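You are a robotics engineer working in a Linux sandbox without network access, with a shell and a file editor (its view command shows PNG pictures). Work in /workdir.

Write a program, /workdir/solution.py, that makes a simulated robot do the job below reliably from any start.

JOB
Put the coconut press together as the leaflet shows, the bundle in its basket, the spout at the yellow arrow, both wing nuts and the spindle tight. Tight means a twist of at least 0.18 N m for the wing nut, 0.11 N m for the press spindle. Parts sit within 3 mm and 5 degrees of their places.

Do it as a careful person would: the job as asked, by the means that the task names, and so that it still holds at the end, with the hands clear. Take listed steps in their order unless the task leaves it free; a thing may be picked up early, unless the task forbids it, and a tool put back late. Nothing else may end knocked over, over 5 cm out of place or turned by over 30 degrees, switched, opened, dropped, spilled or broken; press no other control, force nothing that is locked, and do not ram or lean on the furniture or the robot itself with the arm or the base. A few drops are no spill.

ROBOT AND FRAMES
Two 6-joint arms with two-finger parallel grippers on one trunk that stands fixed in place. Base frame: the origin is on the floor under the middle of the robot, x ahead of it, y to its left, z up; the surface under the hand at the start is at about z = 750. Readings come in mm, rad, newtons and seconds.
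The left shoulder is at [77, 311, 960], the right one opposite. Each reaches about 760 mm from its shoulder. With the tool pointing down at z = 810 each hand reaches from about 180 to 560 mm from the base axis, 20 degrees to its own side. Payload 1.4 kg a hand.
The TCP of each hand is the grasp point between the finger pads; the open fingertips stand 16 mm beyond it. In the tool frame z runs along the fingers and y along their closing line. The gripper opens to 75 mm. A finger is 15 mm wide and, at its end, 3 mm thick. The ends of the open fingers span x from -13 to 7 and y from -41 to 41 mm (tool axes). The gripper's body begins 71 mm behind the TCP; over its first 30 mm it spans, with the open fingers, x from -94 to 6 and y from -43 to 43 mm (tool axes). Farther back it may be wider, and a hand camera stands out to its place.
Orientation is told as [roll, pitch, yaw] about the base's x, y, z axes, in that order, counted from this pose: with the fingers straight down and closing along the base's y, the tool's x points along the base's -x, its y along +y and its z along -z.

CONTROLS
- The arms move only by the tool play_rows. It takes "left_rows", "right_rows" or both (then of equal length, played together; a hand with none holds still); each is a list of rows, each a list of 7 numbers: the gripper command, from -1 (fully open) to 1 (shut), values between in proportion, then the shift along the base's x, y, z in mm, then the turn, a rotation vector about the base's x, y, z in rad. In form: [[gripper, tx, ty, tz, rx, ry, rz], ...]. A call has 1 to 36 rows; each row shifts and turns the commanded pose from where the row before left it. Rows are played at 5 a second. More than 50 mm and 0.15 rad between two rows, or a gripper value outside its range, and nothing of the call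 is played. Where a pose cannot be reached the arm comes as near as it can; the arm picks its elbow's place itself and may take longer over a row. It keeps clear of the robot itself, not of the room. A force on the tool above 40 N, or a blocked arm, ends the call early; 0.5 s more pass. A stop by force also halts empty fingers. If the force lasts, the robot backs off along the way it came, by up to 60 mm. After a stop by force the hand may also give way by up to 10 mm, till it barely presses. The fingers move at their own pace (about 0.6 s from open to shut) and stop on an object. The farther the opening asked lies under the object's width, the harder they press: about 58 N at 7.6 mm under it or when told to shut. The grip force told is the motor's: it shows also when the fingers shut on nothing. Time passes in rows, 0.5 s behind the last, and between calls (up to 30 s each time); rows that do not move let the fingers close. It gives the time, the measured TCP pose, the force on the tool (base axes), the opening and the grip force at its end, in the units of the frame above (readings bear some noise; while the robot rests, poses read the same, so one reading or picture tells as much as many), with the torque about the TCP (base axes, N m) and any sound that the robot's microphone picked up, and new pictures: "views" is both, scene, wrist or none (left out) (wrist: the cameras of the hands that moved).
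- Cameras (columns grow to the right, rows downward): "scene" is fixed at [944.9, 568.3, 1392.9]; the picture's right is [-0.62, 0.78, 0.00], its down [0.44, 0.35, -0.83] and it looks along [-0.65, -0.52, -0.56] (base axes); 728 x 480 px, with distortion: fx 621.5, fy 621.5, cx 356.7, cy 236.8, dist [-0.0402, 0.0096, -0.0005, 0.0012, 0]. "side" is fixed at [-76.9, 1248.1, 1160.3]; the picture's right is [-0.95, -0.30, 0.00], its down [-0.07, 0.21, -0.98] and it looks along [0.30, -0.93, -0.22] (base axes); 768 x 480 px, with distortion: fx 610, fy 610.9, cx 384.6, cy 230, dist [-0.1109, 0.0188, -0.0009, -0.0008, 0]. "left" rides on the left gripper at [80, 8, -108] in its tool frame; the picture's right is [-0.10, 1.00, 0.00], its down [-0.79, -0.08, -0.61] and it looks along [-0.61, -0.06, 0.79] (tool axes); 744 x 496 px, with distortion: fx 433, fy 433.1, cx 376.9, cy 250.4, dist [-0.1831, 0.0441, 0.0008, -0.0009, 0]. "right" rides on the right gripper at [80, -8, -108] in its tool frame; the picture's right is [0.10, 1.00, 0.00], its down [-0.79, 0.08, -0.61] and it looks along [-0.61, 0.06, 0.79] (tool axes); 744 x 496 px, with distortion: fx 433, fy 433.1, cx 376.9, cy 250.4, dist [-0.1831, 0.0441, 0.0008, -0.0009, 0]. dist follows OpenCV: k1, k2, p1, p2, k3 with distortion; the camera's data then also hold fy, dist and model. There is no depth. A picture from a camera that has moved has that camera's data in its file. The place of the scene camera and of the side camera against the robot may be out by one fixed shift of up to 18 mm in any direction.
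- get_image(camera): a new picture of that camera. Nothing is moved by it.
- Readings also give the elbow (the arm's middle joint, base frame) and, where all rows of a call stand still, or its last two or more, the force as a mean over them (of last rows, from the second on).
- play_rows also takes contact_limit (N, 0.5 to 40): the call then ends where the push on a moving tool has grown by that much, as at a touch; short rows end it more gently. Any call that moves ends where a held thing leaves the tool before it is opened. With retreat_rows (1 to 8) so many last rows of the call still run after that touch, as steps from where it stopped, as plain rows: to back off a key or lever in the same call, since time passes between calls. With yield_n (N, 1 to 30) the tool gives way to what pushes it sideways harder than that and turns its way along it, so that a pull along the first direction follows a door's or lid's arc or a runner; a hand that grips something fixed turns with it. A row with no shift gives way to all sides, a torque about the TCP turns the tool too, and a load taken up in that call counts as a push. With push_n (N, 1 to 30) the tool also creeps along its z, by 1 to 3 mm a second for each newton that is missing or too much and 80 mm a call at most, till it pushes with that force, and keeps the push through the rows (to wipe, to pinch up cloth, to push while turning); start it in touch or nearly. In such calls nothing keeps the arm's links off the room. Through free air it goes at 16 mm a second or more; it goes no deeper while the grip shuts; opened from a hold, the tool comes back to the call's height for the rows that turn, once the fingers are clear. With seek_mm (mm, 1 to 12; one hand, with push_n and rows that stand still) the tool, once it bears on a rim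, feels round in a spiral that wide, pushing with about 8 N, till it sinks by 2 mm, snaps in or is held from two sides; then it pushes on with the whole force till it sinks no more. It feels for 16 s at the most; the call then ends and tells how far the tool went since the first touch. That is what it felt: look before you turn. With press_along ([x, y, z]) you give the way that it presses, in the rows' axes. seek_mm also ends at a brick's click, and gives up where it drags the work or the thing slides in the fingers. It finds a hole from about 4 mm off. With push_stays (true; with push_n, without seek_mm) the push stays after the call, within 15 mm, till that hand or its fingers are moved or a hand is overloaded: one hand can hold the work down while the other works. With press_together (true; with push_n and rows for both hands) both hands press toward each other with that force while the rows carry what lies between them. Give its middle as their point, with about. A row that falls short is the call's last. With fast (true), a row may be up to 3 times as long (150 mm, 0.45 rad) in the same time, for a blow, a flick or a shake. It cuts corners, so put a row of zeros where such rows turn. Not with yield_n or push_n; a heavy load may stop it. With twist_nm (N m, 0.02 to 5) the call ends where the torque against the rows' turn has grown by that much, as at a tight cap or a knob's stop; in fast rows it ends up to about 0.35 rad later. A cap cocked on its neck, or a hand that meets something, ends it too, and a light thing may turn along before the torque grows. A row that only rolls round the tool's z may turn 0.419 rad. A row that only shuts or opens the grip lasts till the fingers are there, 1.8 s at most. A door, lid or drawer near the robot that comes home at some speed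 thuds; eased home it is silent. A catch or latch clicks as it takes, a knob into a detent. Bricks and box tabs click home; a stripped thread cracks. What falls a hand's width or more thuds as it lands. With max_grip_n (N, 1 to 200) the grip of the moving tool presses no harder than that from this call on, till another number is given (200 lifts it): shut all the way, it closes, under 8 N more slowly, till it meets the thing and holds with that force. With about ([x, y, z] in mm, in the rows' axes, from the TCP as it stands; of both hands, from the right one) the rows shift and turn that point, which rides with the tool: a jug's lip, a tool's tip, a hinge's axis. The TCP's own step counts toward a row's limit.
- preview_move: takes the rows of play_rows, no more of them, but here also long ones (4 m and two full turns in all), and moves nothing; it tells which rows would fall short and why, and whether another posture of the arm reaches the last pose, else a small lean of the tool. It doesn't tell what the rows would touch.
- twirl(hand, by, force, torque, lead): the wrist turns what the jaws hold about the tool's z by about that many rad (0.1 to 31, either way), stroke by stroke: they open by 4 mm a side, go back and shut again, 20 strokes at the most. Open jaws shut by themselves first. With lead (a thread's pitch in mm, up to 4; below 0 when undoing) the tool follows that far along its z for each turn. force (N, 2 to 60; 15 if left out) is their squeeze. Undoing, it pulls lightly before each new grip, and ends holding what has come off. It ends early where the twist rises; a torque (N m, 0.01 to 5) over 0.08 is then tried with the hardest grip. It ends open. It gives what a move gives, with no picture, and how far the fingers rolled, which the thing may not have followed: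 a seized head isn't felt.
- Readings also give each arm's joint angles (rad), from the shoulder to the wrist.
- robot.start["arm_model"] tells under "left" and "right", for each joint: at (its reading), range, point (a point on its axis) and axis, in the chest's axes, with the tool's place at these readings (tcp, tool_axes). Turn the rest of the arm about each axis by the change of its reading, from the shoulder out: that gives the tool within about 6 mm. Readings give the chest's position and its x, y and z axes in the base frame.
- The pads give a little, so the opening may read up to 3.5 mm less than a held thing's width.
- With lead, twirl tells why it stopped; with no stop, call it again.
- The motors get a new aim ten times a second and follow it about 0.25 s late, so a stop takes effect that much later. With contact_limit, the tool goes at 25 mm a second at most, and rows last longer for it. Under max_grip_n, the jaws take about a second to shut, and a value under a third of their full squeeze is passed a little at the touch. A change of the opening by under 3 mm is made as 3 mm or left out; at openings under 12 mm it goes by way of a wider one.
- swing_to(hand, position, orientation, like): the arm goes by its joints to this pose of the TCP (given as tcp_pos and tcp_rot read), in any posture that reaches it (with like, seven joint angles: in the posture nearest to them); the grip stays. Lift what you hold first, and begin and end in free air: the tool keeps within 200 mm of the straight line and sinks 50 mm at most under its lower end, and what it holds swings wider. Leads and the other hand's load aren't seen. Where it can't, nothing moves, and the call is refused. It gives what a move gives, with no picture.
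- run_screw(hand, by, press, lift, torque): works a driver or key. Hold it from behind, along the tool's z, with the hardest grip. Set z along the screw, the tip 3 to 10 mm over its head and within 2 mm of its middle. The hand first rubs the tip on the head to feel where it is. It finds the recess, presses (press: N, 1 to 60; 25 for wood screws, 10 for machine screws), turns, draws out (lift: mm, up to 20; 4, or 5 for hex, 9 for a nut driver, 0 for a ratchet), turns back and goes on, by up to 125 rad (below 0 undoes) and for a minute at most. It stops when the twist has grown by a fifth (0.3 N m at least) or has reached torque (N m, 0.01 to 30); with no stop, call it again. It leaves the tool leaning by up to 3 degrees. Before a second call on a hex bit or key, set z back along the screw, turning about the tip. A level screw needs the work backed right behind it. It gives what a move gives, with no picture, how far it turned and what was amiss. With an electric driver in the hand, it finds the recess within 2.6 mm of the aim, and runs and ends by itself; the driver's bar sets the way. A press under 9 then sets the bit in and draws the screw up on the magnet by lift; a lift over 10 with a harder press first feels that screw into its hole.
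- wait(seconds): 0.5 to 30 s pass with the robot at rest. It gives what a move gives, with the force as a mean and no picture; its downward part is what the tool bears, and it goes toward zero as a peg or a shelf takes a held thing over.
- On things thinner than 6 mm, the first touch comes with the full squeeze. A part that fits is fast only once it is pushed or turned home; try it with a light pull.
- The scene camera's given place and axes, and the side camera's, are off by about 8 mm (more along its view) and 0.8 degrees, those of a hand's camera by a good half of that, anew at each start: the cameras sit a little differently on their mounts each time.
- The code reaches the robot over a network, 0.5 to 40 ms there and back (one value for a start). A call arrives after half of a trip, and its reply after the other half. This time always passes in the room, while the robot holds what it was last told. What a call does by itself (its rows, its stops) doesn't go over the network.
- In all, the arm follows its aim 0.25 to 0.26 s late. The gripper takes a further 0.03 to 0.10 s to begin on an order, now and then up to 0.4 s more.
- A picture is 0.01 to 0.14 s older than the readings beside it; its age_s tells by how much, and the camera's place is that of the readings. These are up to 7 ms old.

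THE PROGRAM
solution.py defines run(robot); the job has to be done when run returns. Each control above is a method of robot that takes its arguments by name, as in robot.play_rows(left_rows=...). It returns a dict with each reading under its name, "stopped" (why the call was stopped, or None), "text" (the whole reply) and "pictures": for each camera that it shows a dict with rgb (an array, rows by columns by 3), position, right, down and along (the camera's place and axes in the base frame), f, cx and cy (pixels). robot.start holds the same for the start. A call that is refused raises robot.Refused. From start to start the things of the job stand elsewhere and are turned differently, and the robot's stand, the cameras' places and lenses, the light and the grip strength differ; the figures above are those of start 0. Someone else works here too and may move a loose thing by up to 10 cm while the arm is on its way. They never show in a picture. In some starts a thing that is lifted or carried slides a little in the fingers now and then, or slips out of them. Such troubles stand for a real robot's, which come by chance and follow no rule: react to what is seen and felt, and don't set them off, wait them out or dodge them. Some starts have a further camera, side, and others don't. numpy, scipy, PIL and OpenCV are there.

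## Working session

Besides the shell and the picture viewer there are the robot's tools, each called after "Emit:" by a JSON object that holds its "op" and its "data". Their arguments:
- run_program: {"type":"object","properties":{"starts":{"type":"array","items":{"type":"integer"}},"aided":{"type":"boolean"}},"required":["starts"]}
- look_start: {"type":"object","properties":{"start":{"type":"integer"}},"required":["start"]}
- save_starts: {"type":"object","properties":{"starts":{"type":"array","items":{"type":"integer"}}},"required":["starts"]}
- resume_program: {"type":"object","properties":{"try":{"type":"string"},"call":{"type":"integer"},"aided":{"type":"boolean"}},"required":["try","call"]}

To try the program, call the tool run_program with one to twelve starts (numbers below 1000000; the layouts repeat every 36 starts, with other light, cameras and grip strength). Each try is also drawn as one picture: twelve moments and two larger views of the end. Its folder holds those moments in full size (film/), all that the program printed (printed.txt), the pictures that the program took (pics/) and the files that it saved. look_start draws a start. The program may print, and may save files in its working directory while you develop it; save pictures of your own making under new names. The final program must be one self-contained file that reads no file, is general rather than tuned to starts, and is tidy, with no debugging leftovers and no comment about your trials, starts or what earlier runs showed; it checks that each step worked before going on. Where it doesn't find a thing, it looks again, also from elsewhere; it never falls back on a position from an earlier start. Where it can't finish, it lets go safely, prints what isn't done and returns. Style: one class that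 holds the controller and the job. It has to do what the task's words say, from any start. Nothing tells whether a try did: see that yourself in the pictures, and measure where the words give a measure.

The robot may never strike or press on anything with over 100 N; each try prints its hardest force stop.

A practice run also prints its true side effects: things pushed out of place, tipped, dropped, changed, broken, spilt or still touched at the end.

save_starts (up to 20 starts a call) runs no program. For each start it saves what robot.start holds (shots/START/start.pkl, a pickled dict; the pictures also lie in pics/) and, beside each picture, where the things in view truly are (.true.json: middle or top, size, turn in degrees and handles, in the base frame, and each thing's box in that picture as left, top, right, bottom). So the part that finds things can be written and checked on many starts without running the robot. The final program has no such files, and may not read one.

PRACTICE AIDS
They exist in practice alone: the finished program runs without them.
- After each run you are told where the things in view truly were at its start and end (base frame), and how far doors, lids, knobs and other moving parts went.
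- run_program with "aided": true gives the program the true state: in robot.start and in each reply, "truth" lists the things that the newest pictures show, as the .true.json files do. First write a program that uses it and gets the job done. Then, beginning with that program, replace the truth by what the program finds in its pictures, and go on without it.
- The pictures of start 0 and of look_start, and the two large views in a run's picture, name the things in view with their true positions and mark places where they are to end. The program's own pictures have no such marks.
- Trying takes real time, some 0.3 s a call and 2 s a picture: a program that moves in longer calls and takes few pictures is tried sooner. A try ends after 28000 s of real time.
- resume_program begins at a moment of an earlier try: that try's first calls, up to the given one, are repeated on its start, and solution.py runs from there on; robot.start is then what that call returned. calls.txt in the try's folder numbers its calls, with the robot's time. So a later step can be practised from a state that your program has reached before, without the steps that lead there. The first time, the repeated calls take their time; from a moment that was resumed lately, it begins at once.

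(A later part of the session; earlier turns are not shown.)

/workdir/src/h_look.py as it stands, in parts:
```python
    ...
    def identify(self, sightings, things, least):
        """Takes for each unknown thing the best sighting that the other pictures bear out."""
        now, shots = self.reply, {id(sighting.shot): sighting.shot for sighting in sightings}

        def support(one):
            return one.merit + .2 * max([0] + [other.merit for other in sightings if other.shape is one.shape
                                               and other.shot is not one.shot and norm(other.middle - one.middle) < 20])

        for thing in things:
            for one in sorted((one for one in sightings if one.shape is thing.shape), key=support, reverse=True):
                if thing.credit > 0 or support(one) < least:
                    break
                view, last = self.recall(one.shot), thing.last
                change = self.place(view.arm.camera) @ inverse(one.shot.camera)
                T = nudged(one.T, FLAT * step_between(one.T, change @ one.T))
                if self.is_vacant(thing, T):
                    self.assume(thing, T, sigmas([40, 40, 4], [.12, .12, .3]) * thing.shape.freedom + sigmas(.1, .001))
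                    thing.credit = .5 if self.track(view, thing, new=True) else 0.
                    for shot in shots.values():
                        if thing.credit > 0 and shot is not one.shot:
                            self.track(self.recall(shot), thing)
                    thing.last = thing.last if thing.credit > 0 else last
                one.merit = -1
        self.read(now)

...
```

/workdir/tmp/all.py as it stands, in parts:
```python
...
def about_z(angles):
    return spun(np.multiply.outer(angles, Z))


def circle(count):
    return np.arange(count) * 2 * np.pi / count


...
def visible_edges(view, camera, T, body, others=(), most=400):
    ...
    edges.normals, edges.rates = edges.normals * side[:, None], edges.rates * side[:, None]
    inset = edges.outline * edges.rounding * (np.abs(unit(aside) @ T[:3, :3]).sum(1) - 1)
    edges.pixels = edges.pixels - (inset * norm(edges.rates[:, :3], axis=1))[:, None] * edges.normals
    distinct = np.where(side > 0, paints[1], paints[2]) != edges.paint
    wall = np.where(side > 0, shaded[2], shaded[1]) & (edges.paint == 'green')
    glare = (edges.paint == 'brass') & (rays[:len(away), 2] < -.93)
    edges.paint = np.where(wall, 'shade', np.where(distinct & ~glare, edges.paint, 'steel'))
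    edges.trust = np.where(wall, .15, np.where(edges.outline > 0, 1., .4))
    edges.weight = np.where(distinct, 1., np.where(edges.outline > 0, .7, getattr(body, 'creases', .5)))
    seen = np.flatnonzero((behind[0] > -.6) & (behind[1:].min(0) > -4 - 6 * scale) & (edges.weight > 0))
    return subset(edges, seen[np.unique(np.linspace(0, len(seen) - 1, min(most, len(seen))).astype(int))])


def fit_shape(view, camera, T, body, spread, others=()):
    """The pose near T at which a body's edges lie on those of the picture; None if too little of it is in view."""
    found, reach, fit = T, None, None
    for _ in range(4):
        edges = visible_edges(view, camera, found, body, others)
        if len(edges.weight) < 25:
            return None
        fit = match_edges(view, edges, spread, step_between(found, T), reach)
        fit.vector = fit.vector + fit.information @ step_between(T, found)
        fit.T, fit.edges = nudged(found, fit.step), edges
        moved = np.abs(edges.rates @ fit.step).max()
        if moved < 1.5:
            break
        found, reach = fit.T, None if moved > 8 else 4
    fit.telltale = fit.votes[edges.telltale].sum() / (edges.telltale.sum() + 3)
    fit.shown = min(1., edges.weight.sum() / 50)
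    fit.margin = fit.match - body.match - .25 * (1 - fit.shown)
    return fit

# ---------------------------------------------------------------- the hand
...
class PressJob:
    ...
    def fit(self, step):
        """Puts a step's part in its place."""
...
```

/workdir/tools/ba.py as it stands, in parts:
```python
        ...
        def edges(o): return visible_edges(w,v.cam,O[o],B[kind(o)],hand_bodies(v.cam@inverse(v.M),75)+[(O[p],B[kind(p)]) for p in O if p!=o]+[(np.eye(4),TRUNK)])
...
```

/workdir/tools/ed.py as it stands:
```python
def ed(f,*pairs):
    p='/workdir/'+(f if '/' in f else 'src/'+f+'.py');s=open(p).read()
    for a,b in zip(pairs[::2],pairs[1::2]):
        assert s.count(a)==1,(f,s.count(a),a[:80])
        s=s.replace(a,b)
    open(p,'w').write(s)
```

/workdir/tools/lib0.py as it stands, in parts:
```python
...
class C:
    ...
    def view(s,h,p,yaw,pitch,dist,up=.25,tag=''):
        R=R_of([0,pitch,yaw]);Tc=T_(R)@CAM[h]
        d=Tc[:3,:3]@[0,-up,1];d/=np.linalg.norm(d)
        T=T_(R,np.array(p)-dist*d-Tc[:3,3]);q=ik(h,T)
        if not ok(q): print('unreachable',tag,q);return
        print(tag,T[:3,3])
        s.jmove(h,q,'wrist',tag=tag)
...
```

```bash
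cd /workdir/tools; cat vw; ls ../runs/028_start8/v*.jpg | xargs -n1 basename | tr '\n' ' '; ./vw 028_start8 67 4 8 18; sed -n '/ 141.5 ===== basket/,$p' ../runs/028_start0/log.txt | grep " see " | head -40 | cut -c1-140
```

```text
#!/usr/bin/env python3
import sys,cv2,numpy as np
d='/workdir/runs/'+sys.argv[1];ims=[cv2.imread(f'{d}/v{int(n):04d}.jpg') for n in sys.argv[2:]]
for im,n in zip(ims,sys.argv[2:]): cv2.putText(im,n,(5,20),0,.7,(0,255,255),2)
if len(ims)%2 and len(ims)>1: ims.append(0*ims[0])
cv2.imwrite('/workdir/tmp/a.png',np.vstack([np.hstack(ims[i:i+2]) for i in range(0,len(ims),2)]))
v0004.jpg v0006.jpg v0008.jpg v0010.jpg v0012.jpg v0014.jpg v0017.jpg v0019.jpg v0021.jpg v0023.jpg v0025.jpg v0027.jpg v0030.jpg v0032.jpg v0034.jpg v0036.jpg v0038.jpg v0040.jpg v0044.jpg v0046.jpg v0048.jpg v0049.jpg v0052.jpg v0053.jpg v0058.jpg v0059.jpg v0063.jpg v0064.jpg v0067.jpg   70  145.6  see l base True m0.61 w173 t0.00 [0.5 -1.1 0.4 -0.0 0.2 0.0] -> [388.5  25.1 750. ] y18.2 l0.1
  70  145.6  see l second board True m0.97 w204 t0.00 [-0.3 -0.7 -0.6 0.1 0.2 -0.1] -> [383.3 327.2 750. ] y-175.8 l0.0
  70  145.6  see l pan True m0.72 w169 t0.00 [0.6 0.7 0.4 -1.2 -0.3 -0.1] -> [389.3  25.7 765. ] y15.3 l0.5
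  70  145.6  see l bundle True m0.65 w160 t0.87 [0.5 4.4 -0.1 4.0 -1.4 -0.7] -> [222.9 399.8 758.5] y131.3 l3.6
  70  145.6  see l plate True m0.67 w45 t0.00 [0.6 -1.3 -0.2 -0.0 -0.2 0.0] -> [406.5 469.9 755.5] y12.8 l9.4
  70  145.6  see l basket True m0.81 w327 t0.00 [-0.3 0.2 0.7 0.4 -0.9 -0.0] -> [293.1 283.2 759.4] y-24.0 l0.9
  72  151.9  see l base True m0.71 w230 t0.00 [-0.4 -0.9 1.0 -0.1 0.3 -0.2] -> [388.6  25.2 750. ] y18.2 l0.1
  72  151.9  see l second board True m0.98 w130 t0.00 [0.3 -0.2 -0.1 -0.1 0.0 0.0] -> [383.4 327.2 750. ] y-175.8 l0.0
  72  151.9  see l pan True m0.71 w103 t0.00 [-0.1 -1.4 -0.8 0.2 0.6 0.0] -> [389.3  25.6 764.9] y15.3 l0.6
  72  151.9  see l beam True m0.57 w32 t0.60 [-1.3 -0.3 0.2 -0.1 -0.1 -0.2] -> [ 525.1 -201.6  758.2] y-78.8 l0.2
  72  151.9  see l basket True m0.75 w323 t0.00 [-0.2 -0.3 -0.3 -0.6 0.6 0.0] -> [293.4 282.8 759. ] y-23.6 l0.2
  74  154.0  see l basket True m0.75 w320 t0.00 [0.6 -0.8 -0.1 -0.2 -0.0 -0.0] -> [293.8 282.1 759. ] y-23.6 l0.2
  77  157.5  see l basket True m0.83 w321 t0.00 [-2.0 -1.7 1.4 0.7 1.2 -0.0] -> [293.9 281.5 796.3] y-23.6 l1.3
  79  164.1  see l basket True m0.82 w287 t0.00 [-0.0 -0.1 -0.0 -0.1 0.0 0.0] -> [388.4  26.9 809.6] y107.9 l0.3
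  81  168.7  see l base True m0.71 w190 t0.00 [-0.1 -1.2 -0.2 -0.2 0.2 -0.1] -> [389.2  25.1 750. ] y18.2 l0.1
  81  168.7  see l pan True m0.73 w188 t0.60 [0.4 -0.3 1.6 -0.1 -0.3 -0.3] -> [390.   25.5 765.1] y15.2 l0.5
  81  168.7  see l basket True m0.84 w282 t0.00 [-0.0 0.1 0.1 0.1 -0.0 0.0] -> [387.6  27.9 808.6] y107.9 l0.6
  82  168.7  see r base True m0.52 w348 t0.06 [-2.9 1.5 -1.7 0.3 0.4 0.5] -> [389.1  25.2 750. ] y18.3 l0.1
  82  168.7  see r pan None m0.70 w256 t0.63 [-0.3 1.4 3.4 0.7 -0.4 0.4] -> [390.   25.7 765.1] y15.3 l0.5
  82  168.7  see r basket True m0.68 w138 t0.00 [1.3 0.4 2.3 -0.1 -0.0 -0.0] -> [389.   28.7 810.9] y108.0 l0.6
  87  175.1  see l base True m0.75 w250 t0.00 [-0.9 -1.1 0.8 -0.2 0.2 0.0] -> [389.   24.9 750. ] y18.4 l0.1
  87  175.1  see l pan True m0.62 w208 t0.59 [0.0 0.1 0.3 0.2 -0.4 -0.2] -> [390.   25.4 765. ] y15.2 l0.4
  87  175.1  see l basket True m0.88 w271 t0.00 [-1.2 -0.7 -2.5 -0.0 -0.0 -0.0] -> [387.7  24.7 790.8] y108.2 l0.3
  88  175.1  see r base True m0.51 w346 t0.02 [0.2 0.8 -1.0 0.1 0.0 -0.0] -> [389.   24.9 750. ] y18.4 l0.1
  88  175.1  see r pan None m0.64 w214 t0.63 [-0.4 1.2 3.0 0.4 -0.3 0.2] -> [390.1  25.4 765.1] y15.2 l0.4
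  88  175.1  see r basket True m0.61 w115 t0.00 [1.8 0.4 2.3 0.1 0.1 -0.0] -> [389.4  25.3 793.3] y107.7 l0.3
  96  185.5  see l base True m0.75 w255 t0.00 [-0.4 -0.9 -1.7 0.0 0.1 -0.1] -> [388.8  24.6 750. ] y18.3 l0.1
  96  185.5  see l pan True m0.67 w232 t0.61 [-0.0 -0.8 -0.6 0.1 0.0 -0.1] -> [389.8  24.8 765.1] y15.1 l0.4
  96  185.5  see l basket True m0.92 w192 t0.00 [-3.1 0.1 -3.6 0.4 1.3 0.2] -> [389.4  23.7 769.5] y108.1 l0.5
  97  185.5  see r base True m0.52 w346 t0.02 [0.4 0.9 -0.3 0.1 0.1 0.0] -> [389.   24.6 750. ] y18.3 l0.1
  97  185.5  see r pan None m0.63 w212 t0.67 [0.0 2.0 3.3 0.0 0.1 -0.1] -> [390.1  24.9 765.1] y15.1 l0.4
  97  185.5  see r basket True m0.77 w142 t0.00 [1.1 6.4 3.9 0.1 0.1 0.1] -> [391.1  32.4 773.1] y108.1 l0.5
  99  188.3  see l base True m0.70 w224 t0.00 [1.0 0.9 2.5 -0.1 -0.1 -0.0] -> [390.4  25.7 750. ] y18.4 l0.1
  99  188.3  see l pan None m0.50 w166 t0.19 [2.1 2.1 -0.6 -0.4 -0.2 0.2] -> [391.5  26.1 765. ] y15.2 l0.4
  99  188.3  see l basket True m0.88 w282 t0.00 [-1.1 -9.2 -3.6 -0.6 -0.3 -0.1] -> [386.7  27.  795. ] y107.6 l0.2
 100  188.3  see r base True m0.52 w348 t0.02 [-1.4 -0.3 -0.1 0.1 0.0 -0.1] -> [389.4  25.5 750. ] y18.3 l0.1
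 100  188.3  see r pan None m0.64 w223 t0.63 [-1.8 0.4 3.4 0.3 -0.4 0.2] -> [390.4  25.8 765. ] y15.1 l0.4
 100  188.3  see r basket True m0.64 w121 t0.00 [1.3 -0.6 2.6 -0.2 0.2 0.1] -> [387.3  26.3 797.5] y107.5 l0.4
 103  191.8  see l base True m0.72 w245 t0.00 [-0.8 -0.2 0.3 -0.1 0.0 -0.1] -> [389.1  25.4 750. ] y18.3 l0.1
 103  191.8  see l pan None m0.64 w205 t0.59 [-1.6 -0.1 0.4 0.3 -0.5 -0.1] -> [390.1  25.8 765. ] y15.1 l0.4[ WARN:0@0.014] global loadsave.cpp:275 findDecoder imread_('/workdir/runs/028_start8/v0018.jpg'): can't open/read file: check file path/integrity
Traceback (most recent call last):
  File "/workdir/tools/./vw", line 6, in <module>
    cv2.imwrite('/workdir/tmp/a.png',np.vstack([np.hstack(ims[i:i+2]) for i in range(0,len(ims),2)]))
                                                ~~~~~~~~~^^^^^^^^^^^^
ValueError: all the input arrays must have same number of dimensions, but the array at index 0 has 3 dimension(s) and the array at index 1 has 1 dimension(s)
```

View /workdir/tmp/a.png

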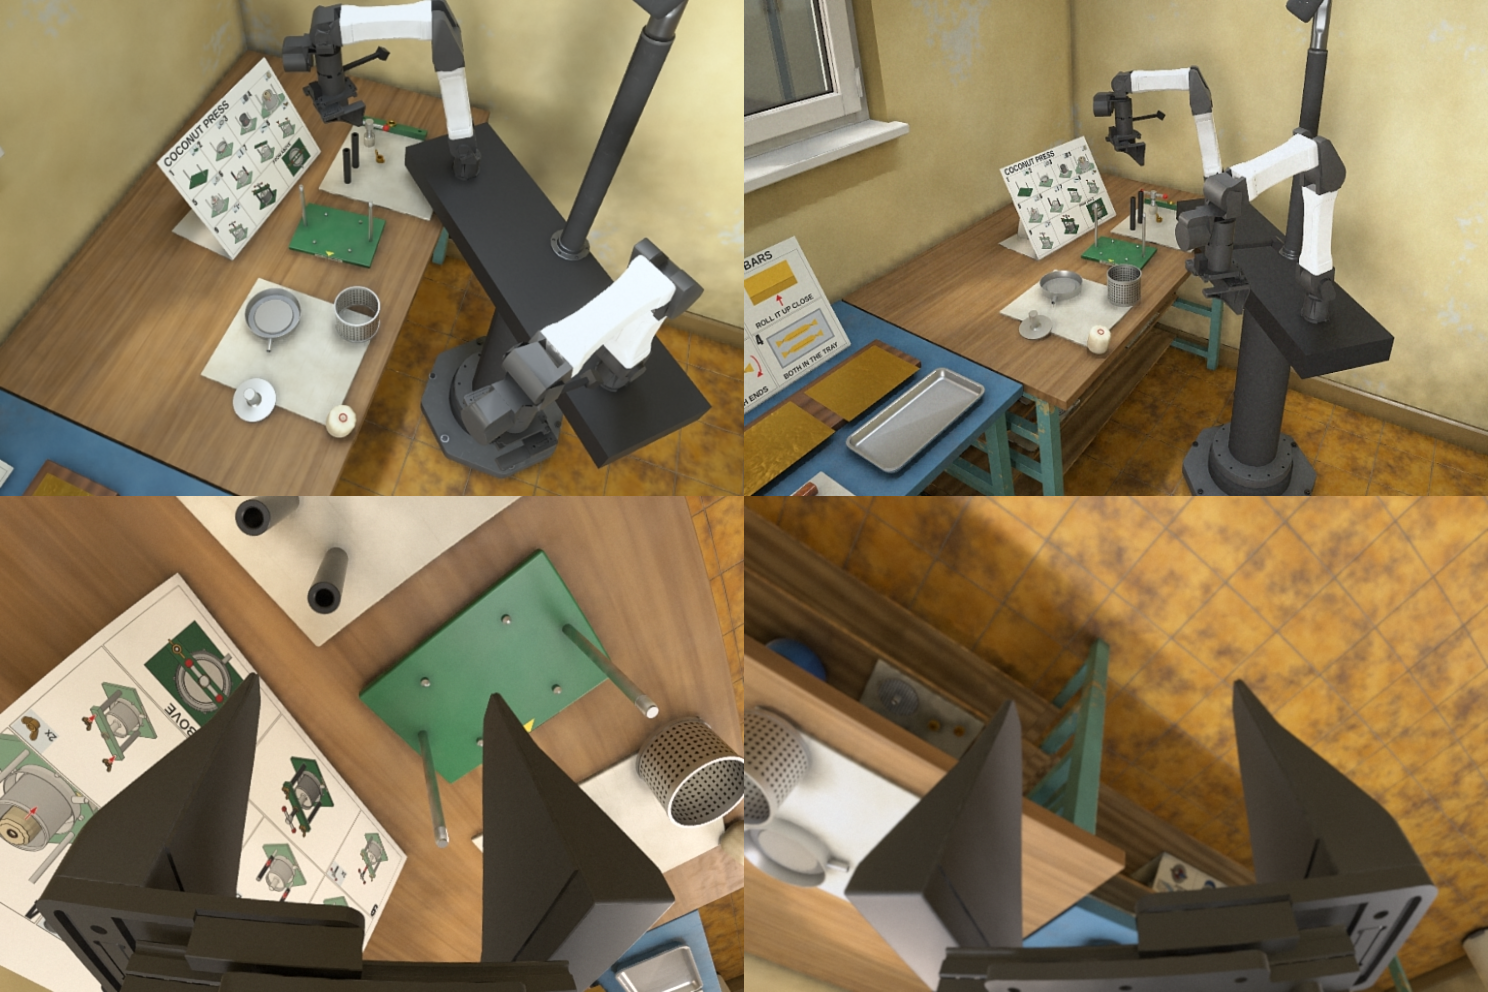

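```bash
cd /workdir/tools; cat > vw <<'EOF'
#!/usr/bin/env python3
import sys,cv2,glob,numpy as np
ims=[]
for a in sys.argv[1:]:
    if '_' in a: fs=sorted(glob.glob('/workdir/runs/'+a+'/v*.jpg'));tag=a;continue
    f=min(fs,key=lambda f:abs(int(f[-8:-4])-int(a)));im=cv2.imread(f);cv2.putText(im,tag+' '+f[-8:-4],(5,20),0,.7,(0,255,255),2);ims.append(im)
if len(ims)%2 and len(ims)>1: ims.append(0*ims[0])
cv2.imwrite('/workdir/tmp/a.png',np.vstack([np.hstack(ims[i:i+2]) for i in range(0,len(ims),2)]))
EOF
./vw 028_start8 67 6 028_start0 81 82
```

```text
(no output)
```

View /workdir/tmp/a.png

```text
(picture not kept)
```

```bash
cd /workdir/tools; echo ---26; grep -v " miss" ../runs/028_start26/log.txt | sed -n '/===== second nut/,$p' | grep -v "see . [bfps][^e]\|beam\|tube\|board" | cut -c1-220 | head -24; echo ---32; grep -v " miss" ../runs/028_start32/log.txt | sed -n '/===== beam/,$p' | grep -v "see . [bfps][^e]\|nut\|tube\|board" | cut -c1-200 | head -50
```

```text
---26
 477  760.3 ===== second nut
 478  765.7 travel l [ 305.  421. 1045.]  err [-0.9 0.2 0.7 0.2 -0.1 0.3] cpu0.1
 479  768.4 travel r [ 235. -249.  828.]  err [1.1 -1.1 -1.1 0.1 0.1 0.2] cpu0.1
 480  768.4  see r second nut True m0.78 w120 t0.71 [-0.5 1.2 0.8 0.2 0.6 -0.0] -> [ 210.2 -238.1  767.1] y-78.1 l126.0
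 481  800.9 travel r [ 300. -419. 1048.]  err [1.9 -0.3 0.4 -0.2 -0.1 0.1] cpu0.1
 481  800.9 cpu 157.487768406
---32
 436  651.6 ===== beam
 437  655.7 travel l [ 307.  420. 1045.]  err [2.5 0.2 -0.5 -0.2 -0.2 -0.3] cpu0.1
 438  661.2 travel r [ 594. -340.  912.]  err [1.0 0.3 3.7 -0.4 -0.4 -0.2] cpu0.1
 439  661.2  see r beam True m0.79 w326 t0.61 [0.3 -3.3 -0.2 -0.3 -0.4 -0.7] -> [ 634.6 -308.5  756.8] y-82.4 l12.4
 439  661.2 plan_grip beam => right m0.06 tcp[-31.  -3.  18.] z[ 0.38 -0.61 -0.7 ] x[-0.25  0.66 -0.71] stopNone cpu1.0
 440  666.1 travel r [ 615. -249.  806.]  err [-0.3 3.4 1.4 0.3 -0.2 0.2] cpu0.1
 441  666.1  see r beam True m0.44 w272 t0.57 [-0.4 2.4 -0.1 0.1 0.8 0.5] -> [ 634.2 -306.3  756.7] y-81.9 l13.2
 443  668.2  see r beam True m0.46 w199 t0.70 [-0.3 0.4 -0.0 0.2 0.0 0.2] -> [ 633.9 -306.   756.7] y-81.7 l13.3
 445  671.4 take right beam => (True, 'F[-1.2  1.3  3.6] M[-0.08  0.1  -0.03] o31.2', '[5.4 -4.0 5.1 0.5 0.8 -0.1]') cpu0.4
 447  673.8  see r beam False m0.07 w210 t0.21 [0.8 -1.1 2.8 1.5 -2.5 3.1] -> [ 627.5 -305.3  783.7] y-81.5 l15.2
 447  673.8  see r beam False m0.26 w86 t0.00 [-3.3 10.3 -1.5 10.4 -13.9 12.2] -> [ 627.5 -305.3  783.7] y-81.5 l15.2
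 447  673.8 check_load right => lean 15.2 o31.2 cpu0.3
 448  678.9 travel r [449.  -8. 944.]  err [-9.5 -5.6 -11.4 -2.0 3.0 0.1] cpu0.2
 449  678.9  see r beam True m0.58 w206 t0.58 [3.7 17.2 4.3 19.1 -2.4 18.5] -> [483.6   5.6 920.9] y10.6 l16.4
 449  678.9 check_load right => lean 16.4 o31.2 cpu0.2
 450  683.7 travel l [490. 135. 983.]  err [3.9 1.6 3.4 -0.2 -0.4 0.3] cpu0.1
 451  683.7  see r beam True m0.59 w204 t0.59 [0.0 0.1 -0.0 0.0 0.0 0.0] -> [482.4   6.3 919.7] y10.7 l16.4
 452  683.7  see l beam True m0.84 w192 t0.68 [0.6 1.1 -1.0 -0.1 -0.2 -0.1] -> [482.7   6.4 919. ] y10.7 l16.2
 454  687.9  see r beam True m0.58 w202 t0.62 [-0.2 0.1 0.1 0.1 0.2 0.1] -> [481.   11.1 908.8] y-5.6 l3.2
 455  687.9  see l beam True m0.70 w314 t0.58 [0.3 1.0 0.1 -0.2 -0.2 0.0] -> [481.2  11.4 908.6] y-5.5 l3.1
 457  690.4  see r beam True m0.59 w204 t0.62 [-0.3 0.1 0.0 0.2 0.1 0.0] -> [480.6  11.4 909.4] y-5.6 l3.4
 458  690.4  see l beam True m0.69 w314 t0.58 [0.0 0.8 -0.0 -0.2 -0.2 0.0] -> [480.5  11.6 909.2] y-5.6 l3.3
 460  692.9  see r beam True m0.56 w203 t0.60 [-0.3 -0.0 0.1 0.1 0.1 0.0] -> [480.2  11.7 909.6] y-5.6 l3.5
 461  692.9  see l beam True m0.69 w315 t0.58 [0.2 0.7 0.2 -0.3 -0.2 0.0] -> [480.2  11.7 909.6] y-5.6 l3.3
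 463  695.5  see r beam True m0.58 w202 t0.61 [-0.2 -0.0 0.1 0.1 0.1 -0.0] -> [480.3  11.6 910. ] y-5.7 l3.4
 464  695.5  see l beam True m0.68 w314 t0.57 [0.2 0.7 -0.1 -0.2 -0.1 0.0] -> [480.4  11.7 909.9] y-5.6 l3.3
 465  697.9 hover right => [-13.5 15.2 158.9] y3.1 l3.2 cpu2.0
 466  699.8 lower right => 16.0 F[0.6 3.1 2.2] M[0.02 0.33 0.31] o31.2 rel[-8.1 16.5 158.2] y2.5 l2.4 cpu0.0
 467  699.8  see r beam True m0.66 w185 t0.70 [-0.8 0.0 -1.1 0.0 2.4 0.2] -> [485.4  12.1 907.5] y-6.0 l3.8
 468  699.8  see l beam True m0.70 w316 t0.57 [0.5 0.5 0.2 -0.1 -0.2 0.0] -> [485.8  12.3 907.5] y-6.0 l3.7
 469  702.2 set_in right beam => ('HELD', '[-14.4 15.6 167.3] y3.6 l5.2') cpu2.5
 470  702.2  see r beam True m0.68 w193 t0.71 [-0.3 -0.1 -0.0 -0.0 0.2 -0.0] -> [479.3  12.1 916.7] y-5.2 l5.4
 471  702.2  see l beam True m0.70 w315 t0.56 [0.9 0.2 -0.4 -0.1 -0.2 -0.0] -> [479.8  12.  916.4] y-5.2 l5.3
 473  704.6  see r beam True m0.67 w176 t0.71 [-0.6 0.1 -0.1 0.2 0.4 0.1] -> [482.9  11.5 908. ] y-5.7 l3.7
 474  704.6  see l beam True m0.70 w315 t0.59 [0.1 0.8 0.2 -0.1 -0.2 0.0] -> [482.9  11.8 907.9] y-5.7 l3.6
 476  707.0  see r beam True m0.66 w184 t0.68 [-0.3 -0.1 0.0 0.0 0.1 -0.0] -> [482.5  11.4 907.9] y-5.5 l3.3
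 477  707.0  see l beam True m0.70 w315 t0.60 [0.1 0.8 0.4 -0.1 -0.1 0.0] -> [482.5  11.5 908. ] y-5.5 l3.3
 479  709.6  see r beam True m0.67 w178 t0.71 [-0.3 -0.0 -0.1 0.0 0.1 -0.0] -> [482.   11.5 907.8] y-5.6 l3.5
 480  709.6  see l beam True m0.71 w315 t0.58 [0.2 0.7 0.4 -0.1 -0.2 0.0] -> [482.1  11.6 907.8] y-5.5 l3.4
 482  712.2  see r beam True m0.65 w181 t0.68 [-0.3 0.1 -0.0 0.0 0.1 0.0] -> [481.8  11.7 907.8] y-5.6 l3.6
 483  712.2  see l beam True m0.70 w314 t0.61 [0.4 0.9 0.5 -0.1 -0.2 0.0] -> [482.   11.7 907.9] y-5.6 l3.5
 484  714.7 hover right => [-12.1 15.0 158.1] y3.1 l3.4 cpu2.0
 485  716.7 lower right => 16.0 F[-0.7  1.9  1.4] M[0.03 0.33 0.28] o31.5 rel[-7.9 16.1 158.2] y2.5 l2.5 cpu0.0
 486  716.7  see r beam True m0.76 w132 t0.77 [-0.6 0.1 -1.0 0.1 1.8 0.2] -> [485.5  12.3 907.6] y-6.0 l3.6
 487  716.7  see l beam True m0.70 w319 t0.59 [0.2 0.4 0.6 -0.0 -0.2 0.0] -> [485.8  12.3 908. ] y-6.0 l3.5
 488  718.9 set_in right beam => ('HELD', '[-14.3 16.0 166.7] y3.5 l4.9') cpu2.4
 489  718.9  see r beam True m0.72 w132 t0.80 [-0.2 -0.0 -0.1 -0.1 0.1 -0.0] -> [479.5  12.4 915.9] y-5.2 l5.0
 490  718.9  see l beam True m0.69 w317 t0.58 [1.0 0.1 -0.4 -0.0 -0.1 -0.0] -> [480.1  12.1 915.5] y-5.3 l5.0
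 492  721.3  see r beam True m0.77 w130 t0.74 [-0.5 0.0 -0.2 0.1 0.3 0.0] -> [482.4  10.9 907.9] y-5.5 l3.4
 493  721.3  see l beam True m0.70 w315 t0.59 [-0.0 0.7 0.4 -0.0 -0.2 0.0] -> [482.4  11.2 908. ] y-5.4 l3.3
```

```bash
cd /workdir/tools; grep "plate" ../runs/028_start16/log.txt | cut -c1-140 | head -24; grep -h "set_in.* pan" ../runs/02[5-8]*/log.txt | grep released | sed 's/.*] y//' | cut -d' ' -f1 | tr '\n' ' '; ./lg 028_start0 33 68 | grep "plan\|hover\|lower\|take"
```

```text
  28   82.2   NEW r plate True m0.51 w108 t0.00 [2.4 -0.1 -10.0 0.8 2.3 2.0] -> [ 405.8 -518.2  784.3] y38.4 l57.2
  28   82.2  see r plate True m0.43 w100 t0.00 [-1.2 -0.9 -3.2 -0.6 -0.3 -0.2] -> [ 405.3 -518.6  782.8] y38.2 l56.8
  28   82.2  see r plate True m0.42 w90 t0.00 [0.3 -0.3 -0.5 -0.4 -0.3 -0.1] -> [ 405.7 -518.9  782.4] y38.2 l56.5
  30   87.9  see r plate False m0.17 w230 t0.00 [0.0 -4.4 2.1 0.3 4.2 4.4] -> [ 405.6 -518.5  782.6] y38.1 l56.6
  30   87.9 lose plate => [([726.0, 28.0, 782.0], 9)] cpu0.0
  52  125.7   NEW r plate True m0.57 w128 t0.00 [0.4 -0.3 0.2 -0.2 -0.4 -0.3] -> [ 492.8 -447.5  792.1] y38.4 l54.5
  52  125.7  see r plate False m0.10 w98 t0.00 [-3.3 1.9 1.3 0.6 0.4 0.5] -> [ 492.8 -447.5  792.1] y38.4 l54.5
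  52  125.7  see r plate False m0.10 w157 t0.00 [-0.0 -2.3 -2.5 -0.5 0.4 -0.9] -> [ 492.8 -447.5  792.1] y38.4 l54.5
  52  125.7   NEW r plate True m0.51 w129 t0.00 [3.4 -1.0 -3.6 -0.1 0.1 0.2] -> [ 472.1 -465.7  788.2] y38.6 l55.0
  52  125.7  see r plate False m0.09 w126 t0.00 [0.7 -1.1 -0.3 0.8 -0.0 0.0] -> [ 472.1 -465.7  788.2] y38.6 l55.0
  52  125.7  see r plate False m0.10 w173 t0.00 [1.9 0.1 0.3 -0.3 0.9 -0.1] -> [ 472.1 -465.7  788.2] y38.6 l55.0
  76  184.2   NEW r plate True m0.89 w58 t0.00 [-3.1 -0.8 -3.8 2.3 11.1 0.1] -> [258.8 -53.9 753. ] y68.7 l11.5
  78  187.6  see r plate False m0.14 w248 t0.00 [3.9 -3.5 5.3 1.1 1.2 0.0] -> [258.8 -53.9 753. ] y68.7 l11.5
  78  187.6 lose plate => [([726.0, 28.0, 782.0], 9)] cpu0.0
  80  189.6   NEW r plate True m0.75 w96 t0.00 [0.2 0.1 5.7 2.1 2.8 0.0] -> [161.8 -33.3 760.5] y-67.3 l3.4
  82  193.0  see r plate False m0.28 w103 t0.00 [-3.7 8.2 0.2 0.6 -9.7 -10.2] -> [161.7 -33.3 760.5] y-67.3 l3.4
  82  193.0 lose plate => [([726.0, 28.0, 782.0], 9)] cpu0.0
  89  207.6   NEW r plate True m0.58 w124 t0.00 [0.6 -0.2 7.1 2.3 1.0 -0.0] -> [156.3 -61.6 761.7] y-175.3 l2.6
  89  207.6  see l plate False m0.10 w90 t0.00 [-4.6 0.9 0.7 -1.3 0.1 -2.6] -> [156.3 -61.6 761.7] y-175.3 l2.6
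  92  217.0  see r plate False m0.16 w125 t0.00 [-8.0 10.6 6.1 5.5 0.5 14.7] -> [156.7 -61.2 761.7] y-175.3 l2.5
  92  217.0 lose plate => [([726.0, 28.0, 782.0], 9)] cpu0.0
  98  226.7   NEW r plate True m0.81 w74 t0.00 [-0.4 -0.1 -5.7 -0.6 3.6 0.0] -> [144.7 -41.2 751.7] y164.1 l4.4
  98  226.7  see r plate False m0.09 w98 t0.00 [2.6 3.2 2.0 0.0 -0.8 2.3] -> [144.7 -41.2 751.7] y164.1 l4.4
  98  226.7  see r plate False m0.14 w69 t0.00 [-4.8 -2.7 -1.7 0.6 0.4 -1.5] -> [144.7 -41.2 751.7] y164.1 l4.4
-0.1 0.5 -1.5 0.1 0.3 6.4 -0.0 -0.9 -10.8 -0.1 -0.8 0.2 -0.7 -0.1 -0.0 -2.8 -1.0 -1.4 -0.4 -0.0 -0.0 0.5 -0.4 0.3 1.3 0.9 0.7   35   95.7 plan_grip pan => left m0.46 tcp[-32. -53.  24.] z[ 0.18 -0.25 -0.95] x[ 0.26  0.95 -0.2 ] stopNone cpu0.4
  41  104.2 take left pan => (True, 'F[-1.3  1.7  0.8] M[-0.12 -0.16  0.03] o2.3', '[-0.3 -5.0 2.3 0.6 -0.1 -0.0]') cpu0.4
  60  133.7 hover left => [-0.6 0.3 27.5 0] y-0.0 l0.2 cpu3.0
  61  135.7 lower left => 16.0 F[-1.3 -0.5  0.8] M[-0.03  0.12  0.04] o1.9 rel[-0.1 0.0 15.8 -] y0.1 l0.3 cpu0.0
```

```bash
cd /workdir/tools; cat sv.py; ls ../runs | grep "^02[3-8]" | tr '\n' ' '; du -sh ../runs; df -h /workdir | tail -1; awk '$1>=452 && $1<=466' ../runs/028_start32/log.txt | grep -v " see " | cut -c1-150 | head -20; ./vw 028_start32 447 449 463 464
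```

```text
from replay import *
def report(s,j):
    o=''
    for t in j.things.values():
        if t.credit<=0: o+=' | %s MISSING'%t.name;continue
        if t.name=='socket':
            tb=sorted([np.array(x['centre']) for x in truth.things(s%36) if x['name']=='spacer tube'],key=lambda c:-c[1]);d,y=(norm((tb[1]+(tb[1]-tb[0])*95/60-t.T[:3,3])[:2]),0) if len(tb)>1 else (0,0)
        else: d,y=nearest(s,t.name,j.place(t),t.shape)
        if d>10 or abs(y)>6 or t.credit<.9: o+=' | %s d%.0f y%.0f c%.1f'%(t.name,d,y,t.credit)
    return o
if __name__=='__main__':
  for d in sys.argv[1:]:
    s=int(d.split('start')[1]);j=J[0]=Dev(Fake(s));j.dump=lambda *a:0;S=[];say('START',s);t0=time.time()
    for n,arm in frames(d,j): NOW[0]=n;S+=j.scan(arm) if n<28 else []
    t1=time.time();boards=[t for t in j.things.values() if t.shape is TRAY];j.identify(S,[j.base]+boards,.6)
    right, left = sorted((j.place(board)[:3, 3] for board in boards), key=lambda point: point[1])
    j.bounds = [(pose((left + right) / 2, turn(turn_onto(Y, unit(left - right)) * Z)), SURROUNDINGS)]
    j.identify(S,j.things.values(),.58);print(s,'%.0f+%.0fs'%(t1-t0,time.time()-t1),report(s,j),flush=True)
    del j.dump;Dev.dump(j,'/workdir/tmp/belief%d'%s)
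023_start0 023_start1 023_start10 023_start11 023_start2 023_start3 023_start4 023_start5 023_start6 023_start7 023_start8 023_start9 024_start12 024_start13 024_start14 024_start15 024_start16 024_start17 024_start18 024_start19 024_start20 024_start21 024_start22 024_start23 025_start24 025_start25 025_start27 026_start1 026_start10 026_start25 026_start26 026_start28 026_start29 026_start30 026_start31 026_start32 026_start33 026_start34 026_start35 027_start1 028_start0 028_start1 028_start16 028_start2 028_start26 028_start3 028_start32 028_start4 028_start5 028_start6 028_start7 028_start8 9.5G	../runs
/dev/vda        252G   12G   70G  15% /
 452  683.7   miss [-6.8 -7.5 3.2 16.4 0.7 19.1] [ -5. -11.  -9. -78.  -4.  -5.]
 453  687.9   miss [-8.8 11.4 -3.8 1.9 2.0 2.9] [ -7.  -4. -29.   6.  86.  15.]
 453  687.9   miss [-8.8 11.4 -3.8 1.9 2.0 2.9] [ -7.  -4. -29.   6.  86.  15.]
 455  687.9   miss [-9.5 14.0 -4.9 2.1 2.2 3.1] [ -7.  -4. -29.   6.  86.  15.]
 456  690.4   miss [-9.8 13.9 -4.1 2.1 2.4 3.0] [-16. -11. -21.  -1.  90.   9.]
 456  690.4   miss [-9.8 13.9 -4.1 2.1 2.4 3.0] [-16. -11. -21.  -1.  90.   9.]
 458  690.4   miss [-10.0 14.2 -4.2 2.2 2.3 3.1] [-16. -11. -21.  -1.  90.   9.]
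 459  692.9   miss [-10.2 14.4 -3.9 2.2 2.4 3.0] [-17.  -9. -22.  -0.  91.   7.]
 459  692.9   miss [-10.2 14.4 -3.9 2.2 2.4 3.0] [-17.  -9. -22.  -0.  91.   7.]
 461  692.9   miss [-10.2 14.4 -3.8 2.2 2.4 3.0] [-17.  -9. -22.  -0.  91.   7.]
 462  695.5   miss [-10.0 14.4 -3.4 2.0 2.4 3.0] [-18. -14. -10. -10.  89.   6.]
 462  695.5   miss [-10.0 14.4 -3.4 2.0 2.4 3.0] [-18. -14. -10. -10.  89.   6.]
 464  695.5   miss [-10.3 14.4 -3.5 2.0 2.4 3.0] [-18. -14. -10. -10.  89.   6.]
 465  697.9   miss [-10.2 14.3 -4.5 2.0 2.3 3.0] [-18. -17.  -6. -10.  88.   9.]
 465  697.9   miss [-10.2 14.3 -4.5 2.0 2.3 3.0] [-18. -17.  -6. -10.  88.   9.]
 465  697.9 hover right => [-13.5 15.2 158.9] y3.1 l3.2 cpu2.0
 466  699.8 lower right => 16.0 F[0.6 3.1 2.2] M[0.02 0.33 0.31] o31.2 rel[-8.1 16.5 158.2] y2.5 l2.4 cpu0.0
```

View /workdir/tmp/a.png

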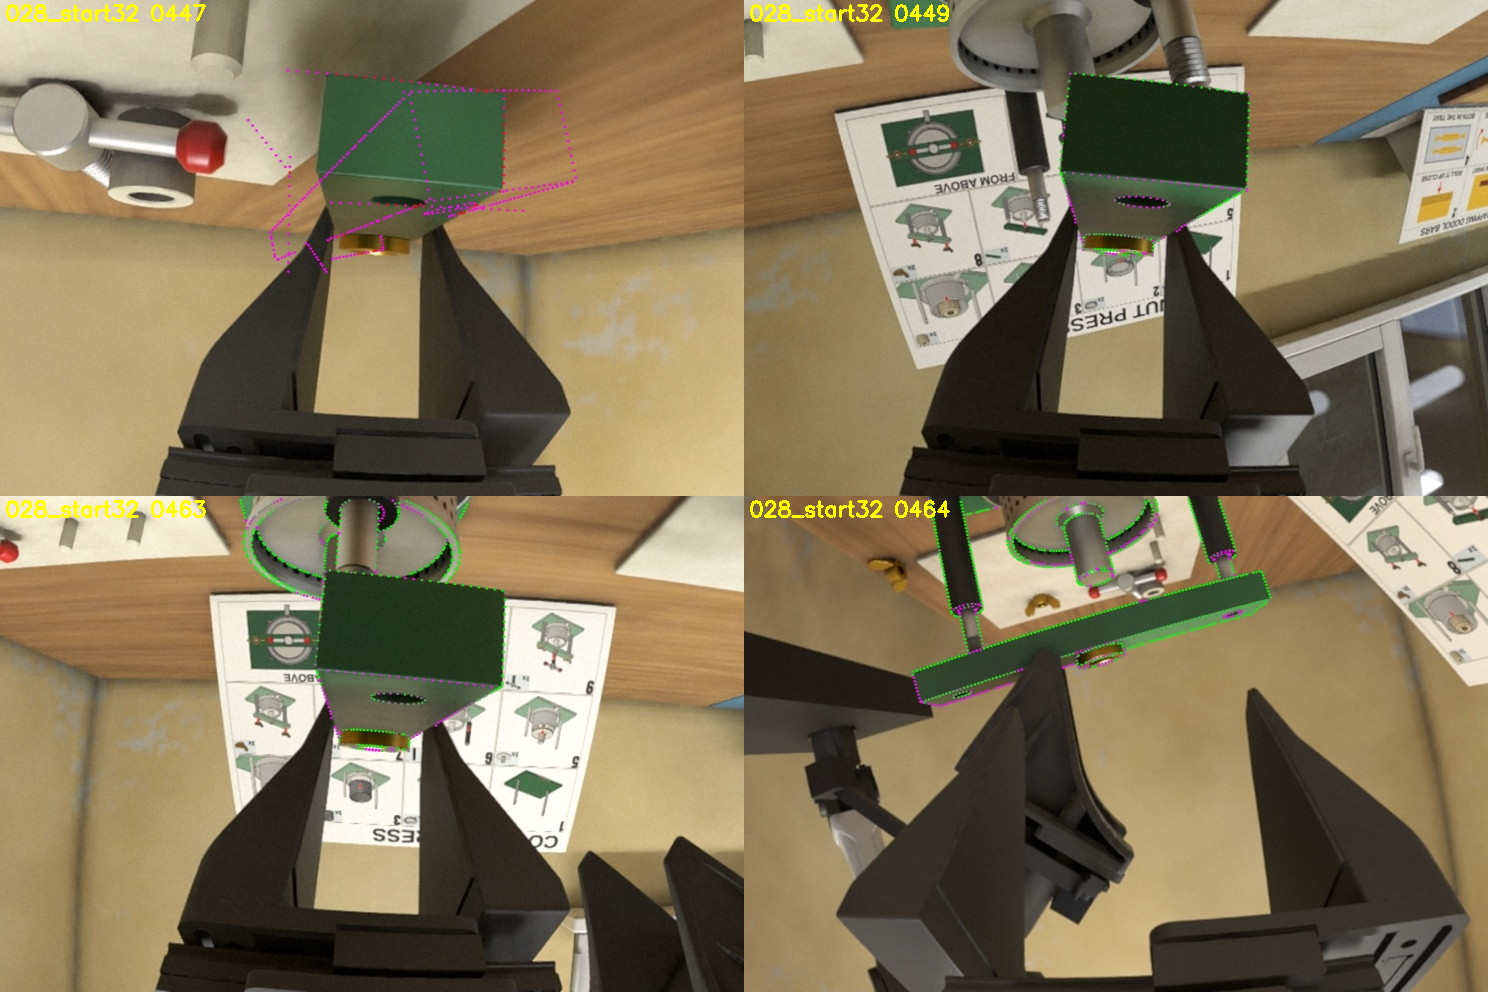

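```bash
cd /workdir/tools; cp -r ../src ../tmp/src_028; python3 - <<'EOF'
from ed import ed
ed('b_edges','''    edges.weight = np.where(distinct, 1., np.where(edges.outline > 0, .7, getattr(body, 'creases', .5)))
''','''    edges.weight = np.select([wall, distinct, edges.outline > 0], [.4, 1., .7], body.creases)
''','''    fit.margin = fit.match - body.match - .25 * (1 - fit.shown)
    return fit
''','''    facing = edges.weight * (about_z(circle(12)[:6])[:, :2, 0] @ edges.normals.T) ** 4
    weakest = np.min((facing @ fit.votes + 3 * fit.match) / (facing.sum(1) + 3))
    fit.margin = min(fit.match, 2 * weakest) - body.match - .25 * (1 - fit.shown)
    return fit
''','''    """The pose near T at which a body's edges lie on those of the picture; None if too little of it is in view."""
''','''    """The pose near T at which a body's edges lie on those of the picture; None if too little of it is in view.

    Its margin is positive if enough edges of every direction have been found."""
''')
ed('h_look','''        for thing in things:
            for one in sorted((one for one in sightings if one.shape is thing.shape), key=support, reverse=True):
                if thing.credit > 0 or support(one) < least:
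                    break
                view,''','''        for one, thing in product(sorted(sightings, key=support, reverse=True), things):
            if one.shape is thing.shape and thing.credit <= 0 and support(one) >= least:
                view,''','< 700','< 760')
EOF
sed -i 's/    j.bounds = \[(pose((left + right) \/ 2, turn(turn_onto(Y, unit(left - right)) \* Z)), SURROUNDINGS)\]/    j.bench=pose((left + right) \/ 2, turn(turn_onto(Y, unit(left - right)) * Z));j.bounds=[(j.bench,SURROUNDINGS)]/; s/^    del j.dump;Dev.dump/    if os.environ.get("SAVE"): del j.dump;Dev.dump/; s/for n,arm in frames(d,j): NOW\[0\]=n;S+=j.scan(arm) if n<28 else \[\]/for n,arm in frames(d,j):\n        if n>=28: break\n        NOW[0]=n;S+=j.scan(arm)/' sv.py
R=/workdir/runs; (WD=w0 python3 sv.py $R/028_start{8,16,0,2,3,4,5,6,7} 2>&1 | cut -c1-200) & (WD=w1 python3 sv.py $R/024_start{12,13,14,15,16,17,18,19,20} 2>&1| cut -c1-200); wait
```

```text
8 44+3s  | spindle d8 y-7 c1.0 | socket MISSING
16 38+2s  | second board d585 y-2 c1.0 | second tube d7 y0 c0.5 | beam MISSING | spindle MISSING | first nut d6 y-0 c0.5 | second nut MISSING | socket MISSING
0 36+3s  | second tube d0 y0 c0.8 | spindle d2 y0 c0.6 | first nut d2 y1 c0.8
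2 34+2s  | bundle d8 y0 c0.5
3 34+2s 
4 35+3s  | second nut d2 y0 c0.6
5 36+2s  | socket MISSING
6 39+3s  | second board d11 y-0 c1.0 | bundle d10 y0 c0.5 | plate d12 y0 c1.0 | socket MISSING
7 38+3s  | second nut d4 y1 c0.5
12 44+3s  | spindle d6 y-1 c0.5 | second nut d6 y0 c0.5
13 38+2s  | bundle d2 y0 c0.5 | socket d11 y0 c1.0
14 36+2s  | second nut d6 y-0 c0.8
15 36+3s  | bundle d10 y0 c1.0 | plate d11 y0 c1.0
16 36+2s  | first board d586 y-2 c1.0 | second board d394 y-9 c1.0 | beam MISSING | spindle MISSING | first nut d6 y-0 c0.5 | second nut MISSING | socket d220 y0 c0.6
17 35+2s  | second board d3 y-0 c0.7
18 37+3s  | socket MISSING
19 39+3s 
20 39+3s 
```

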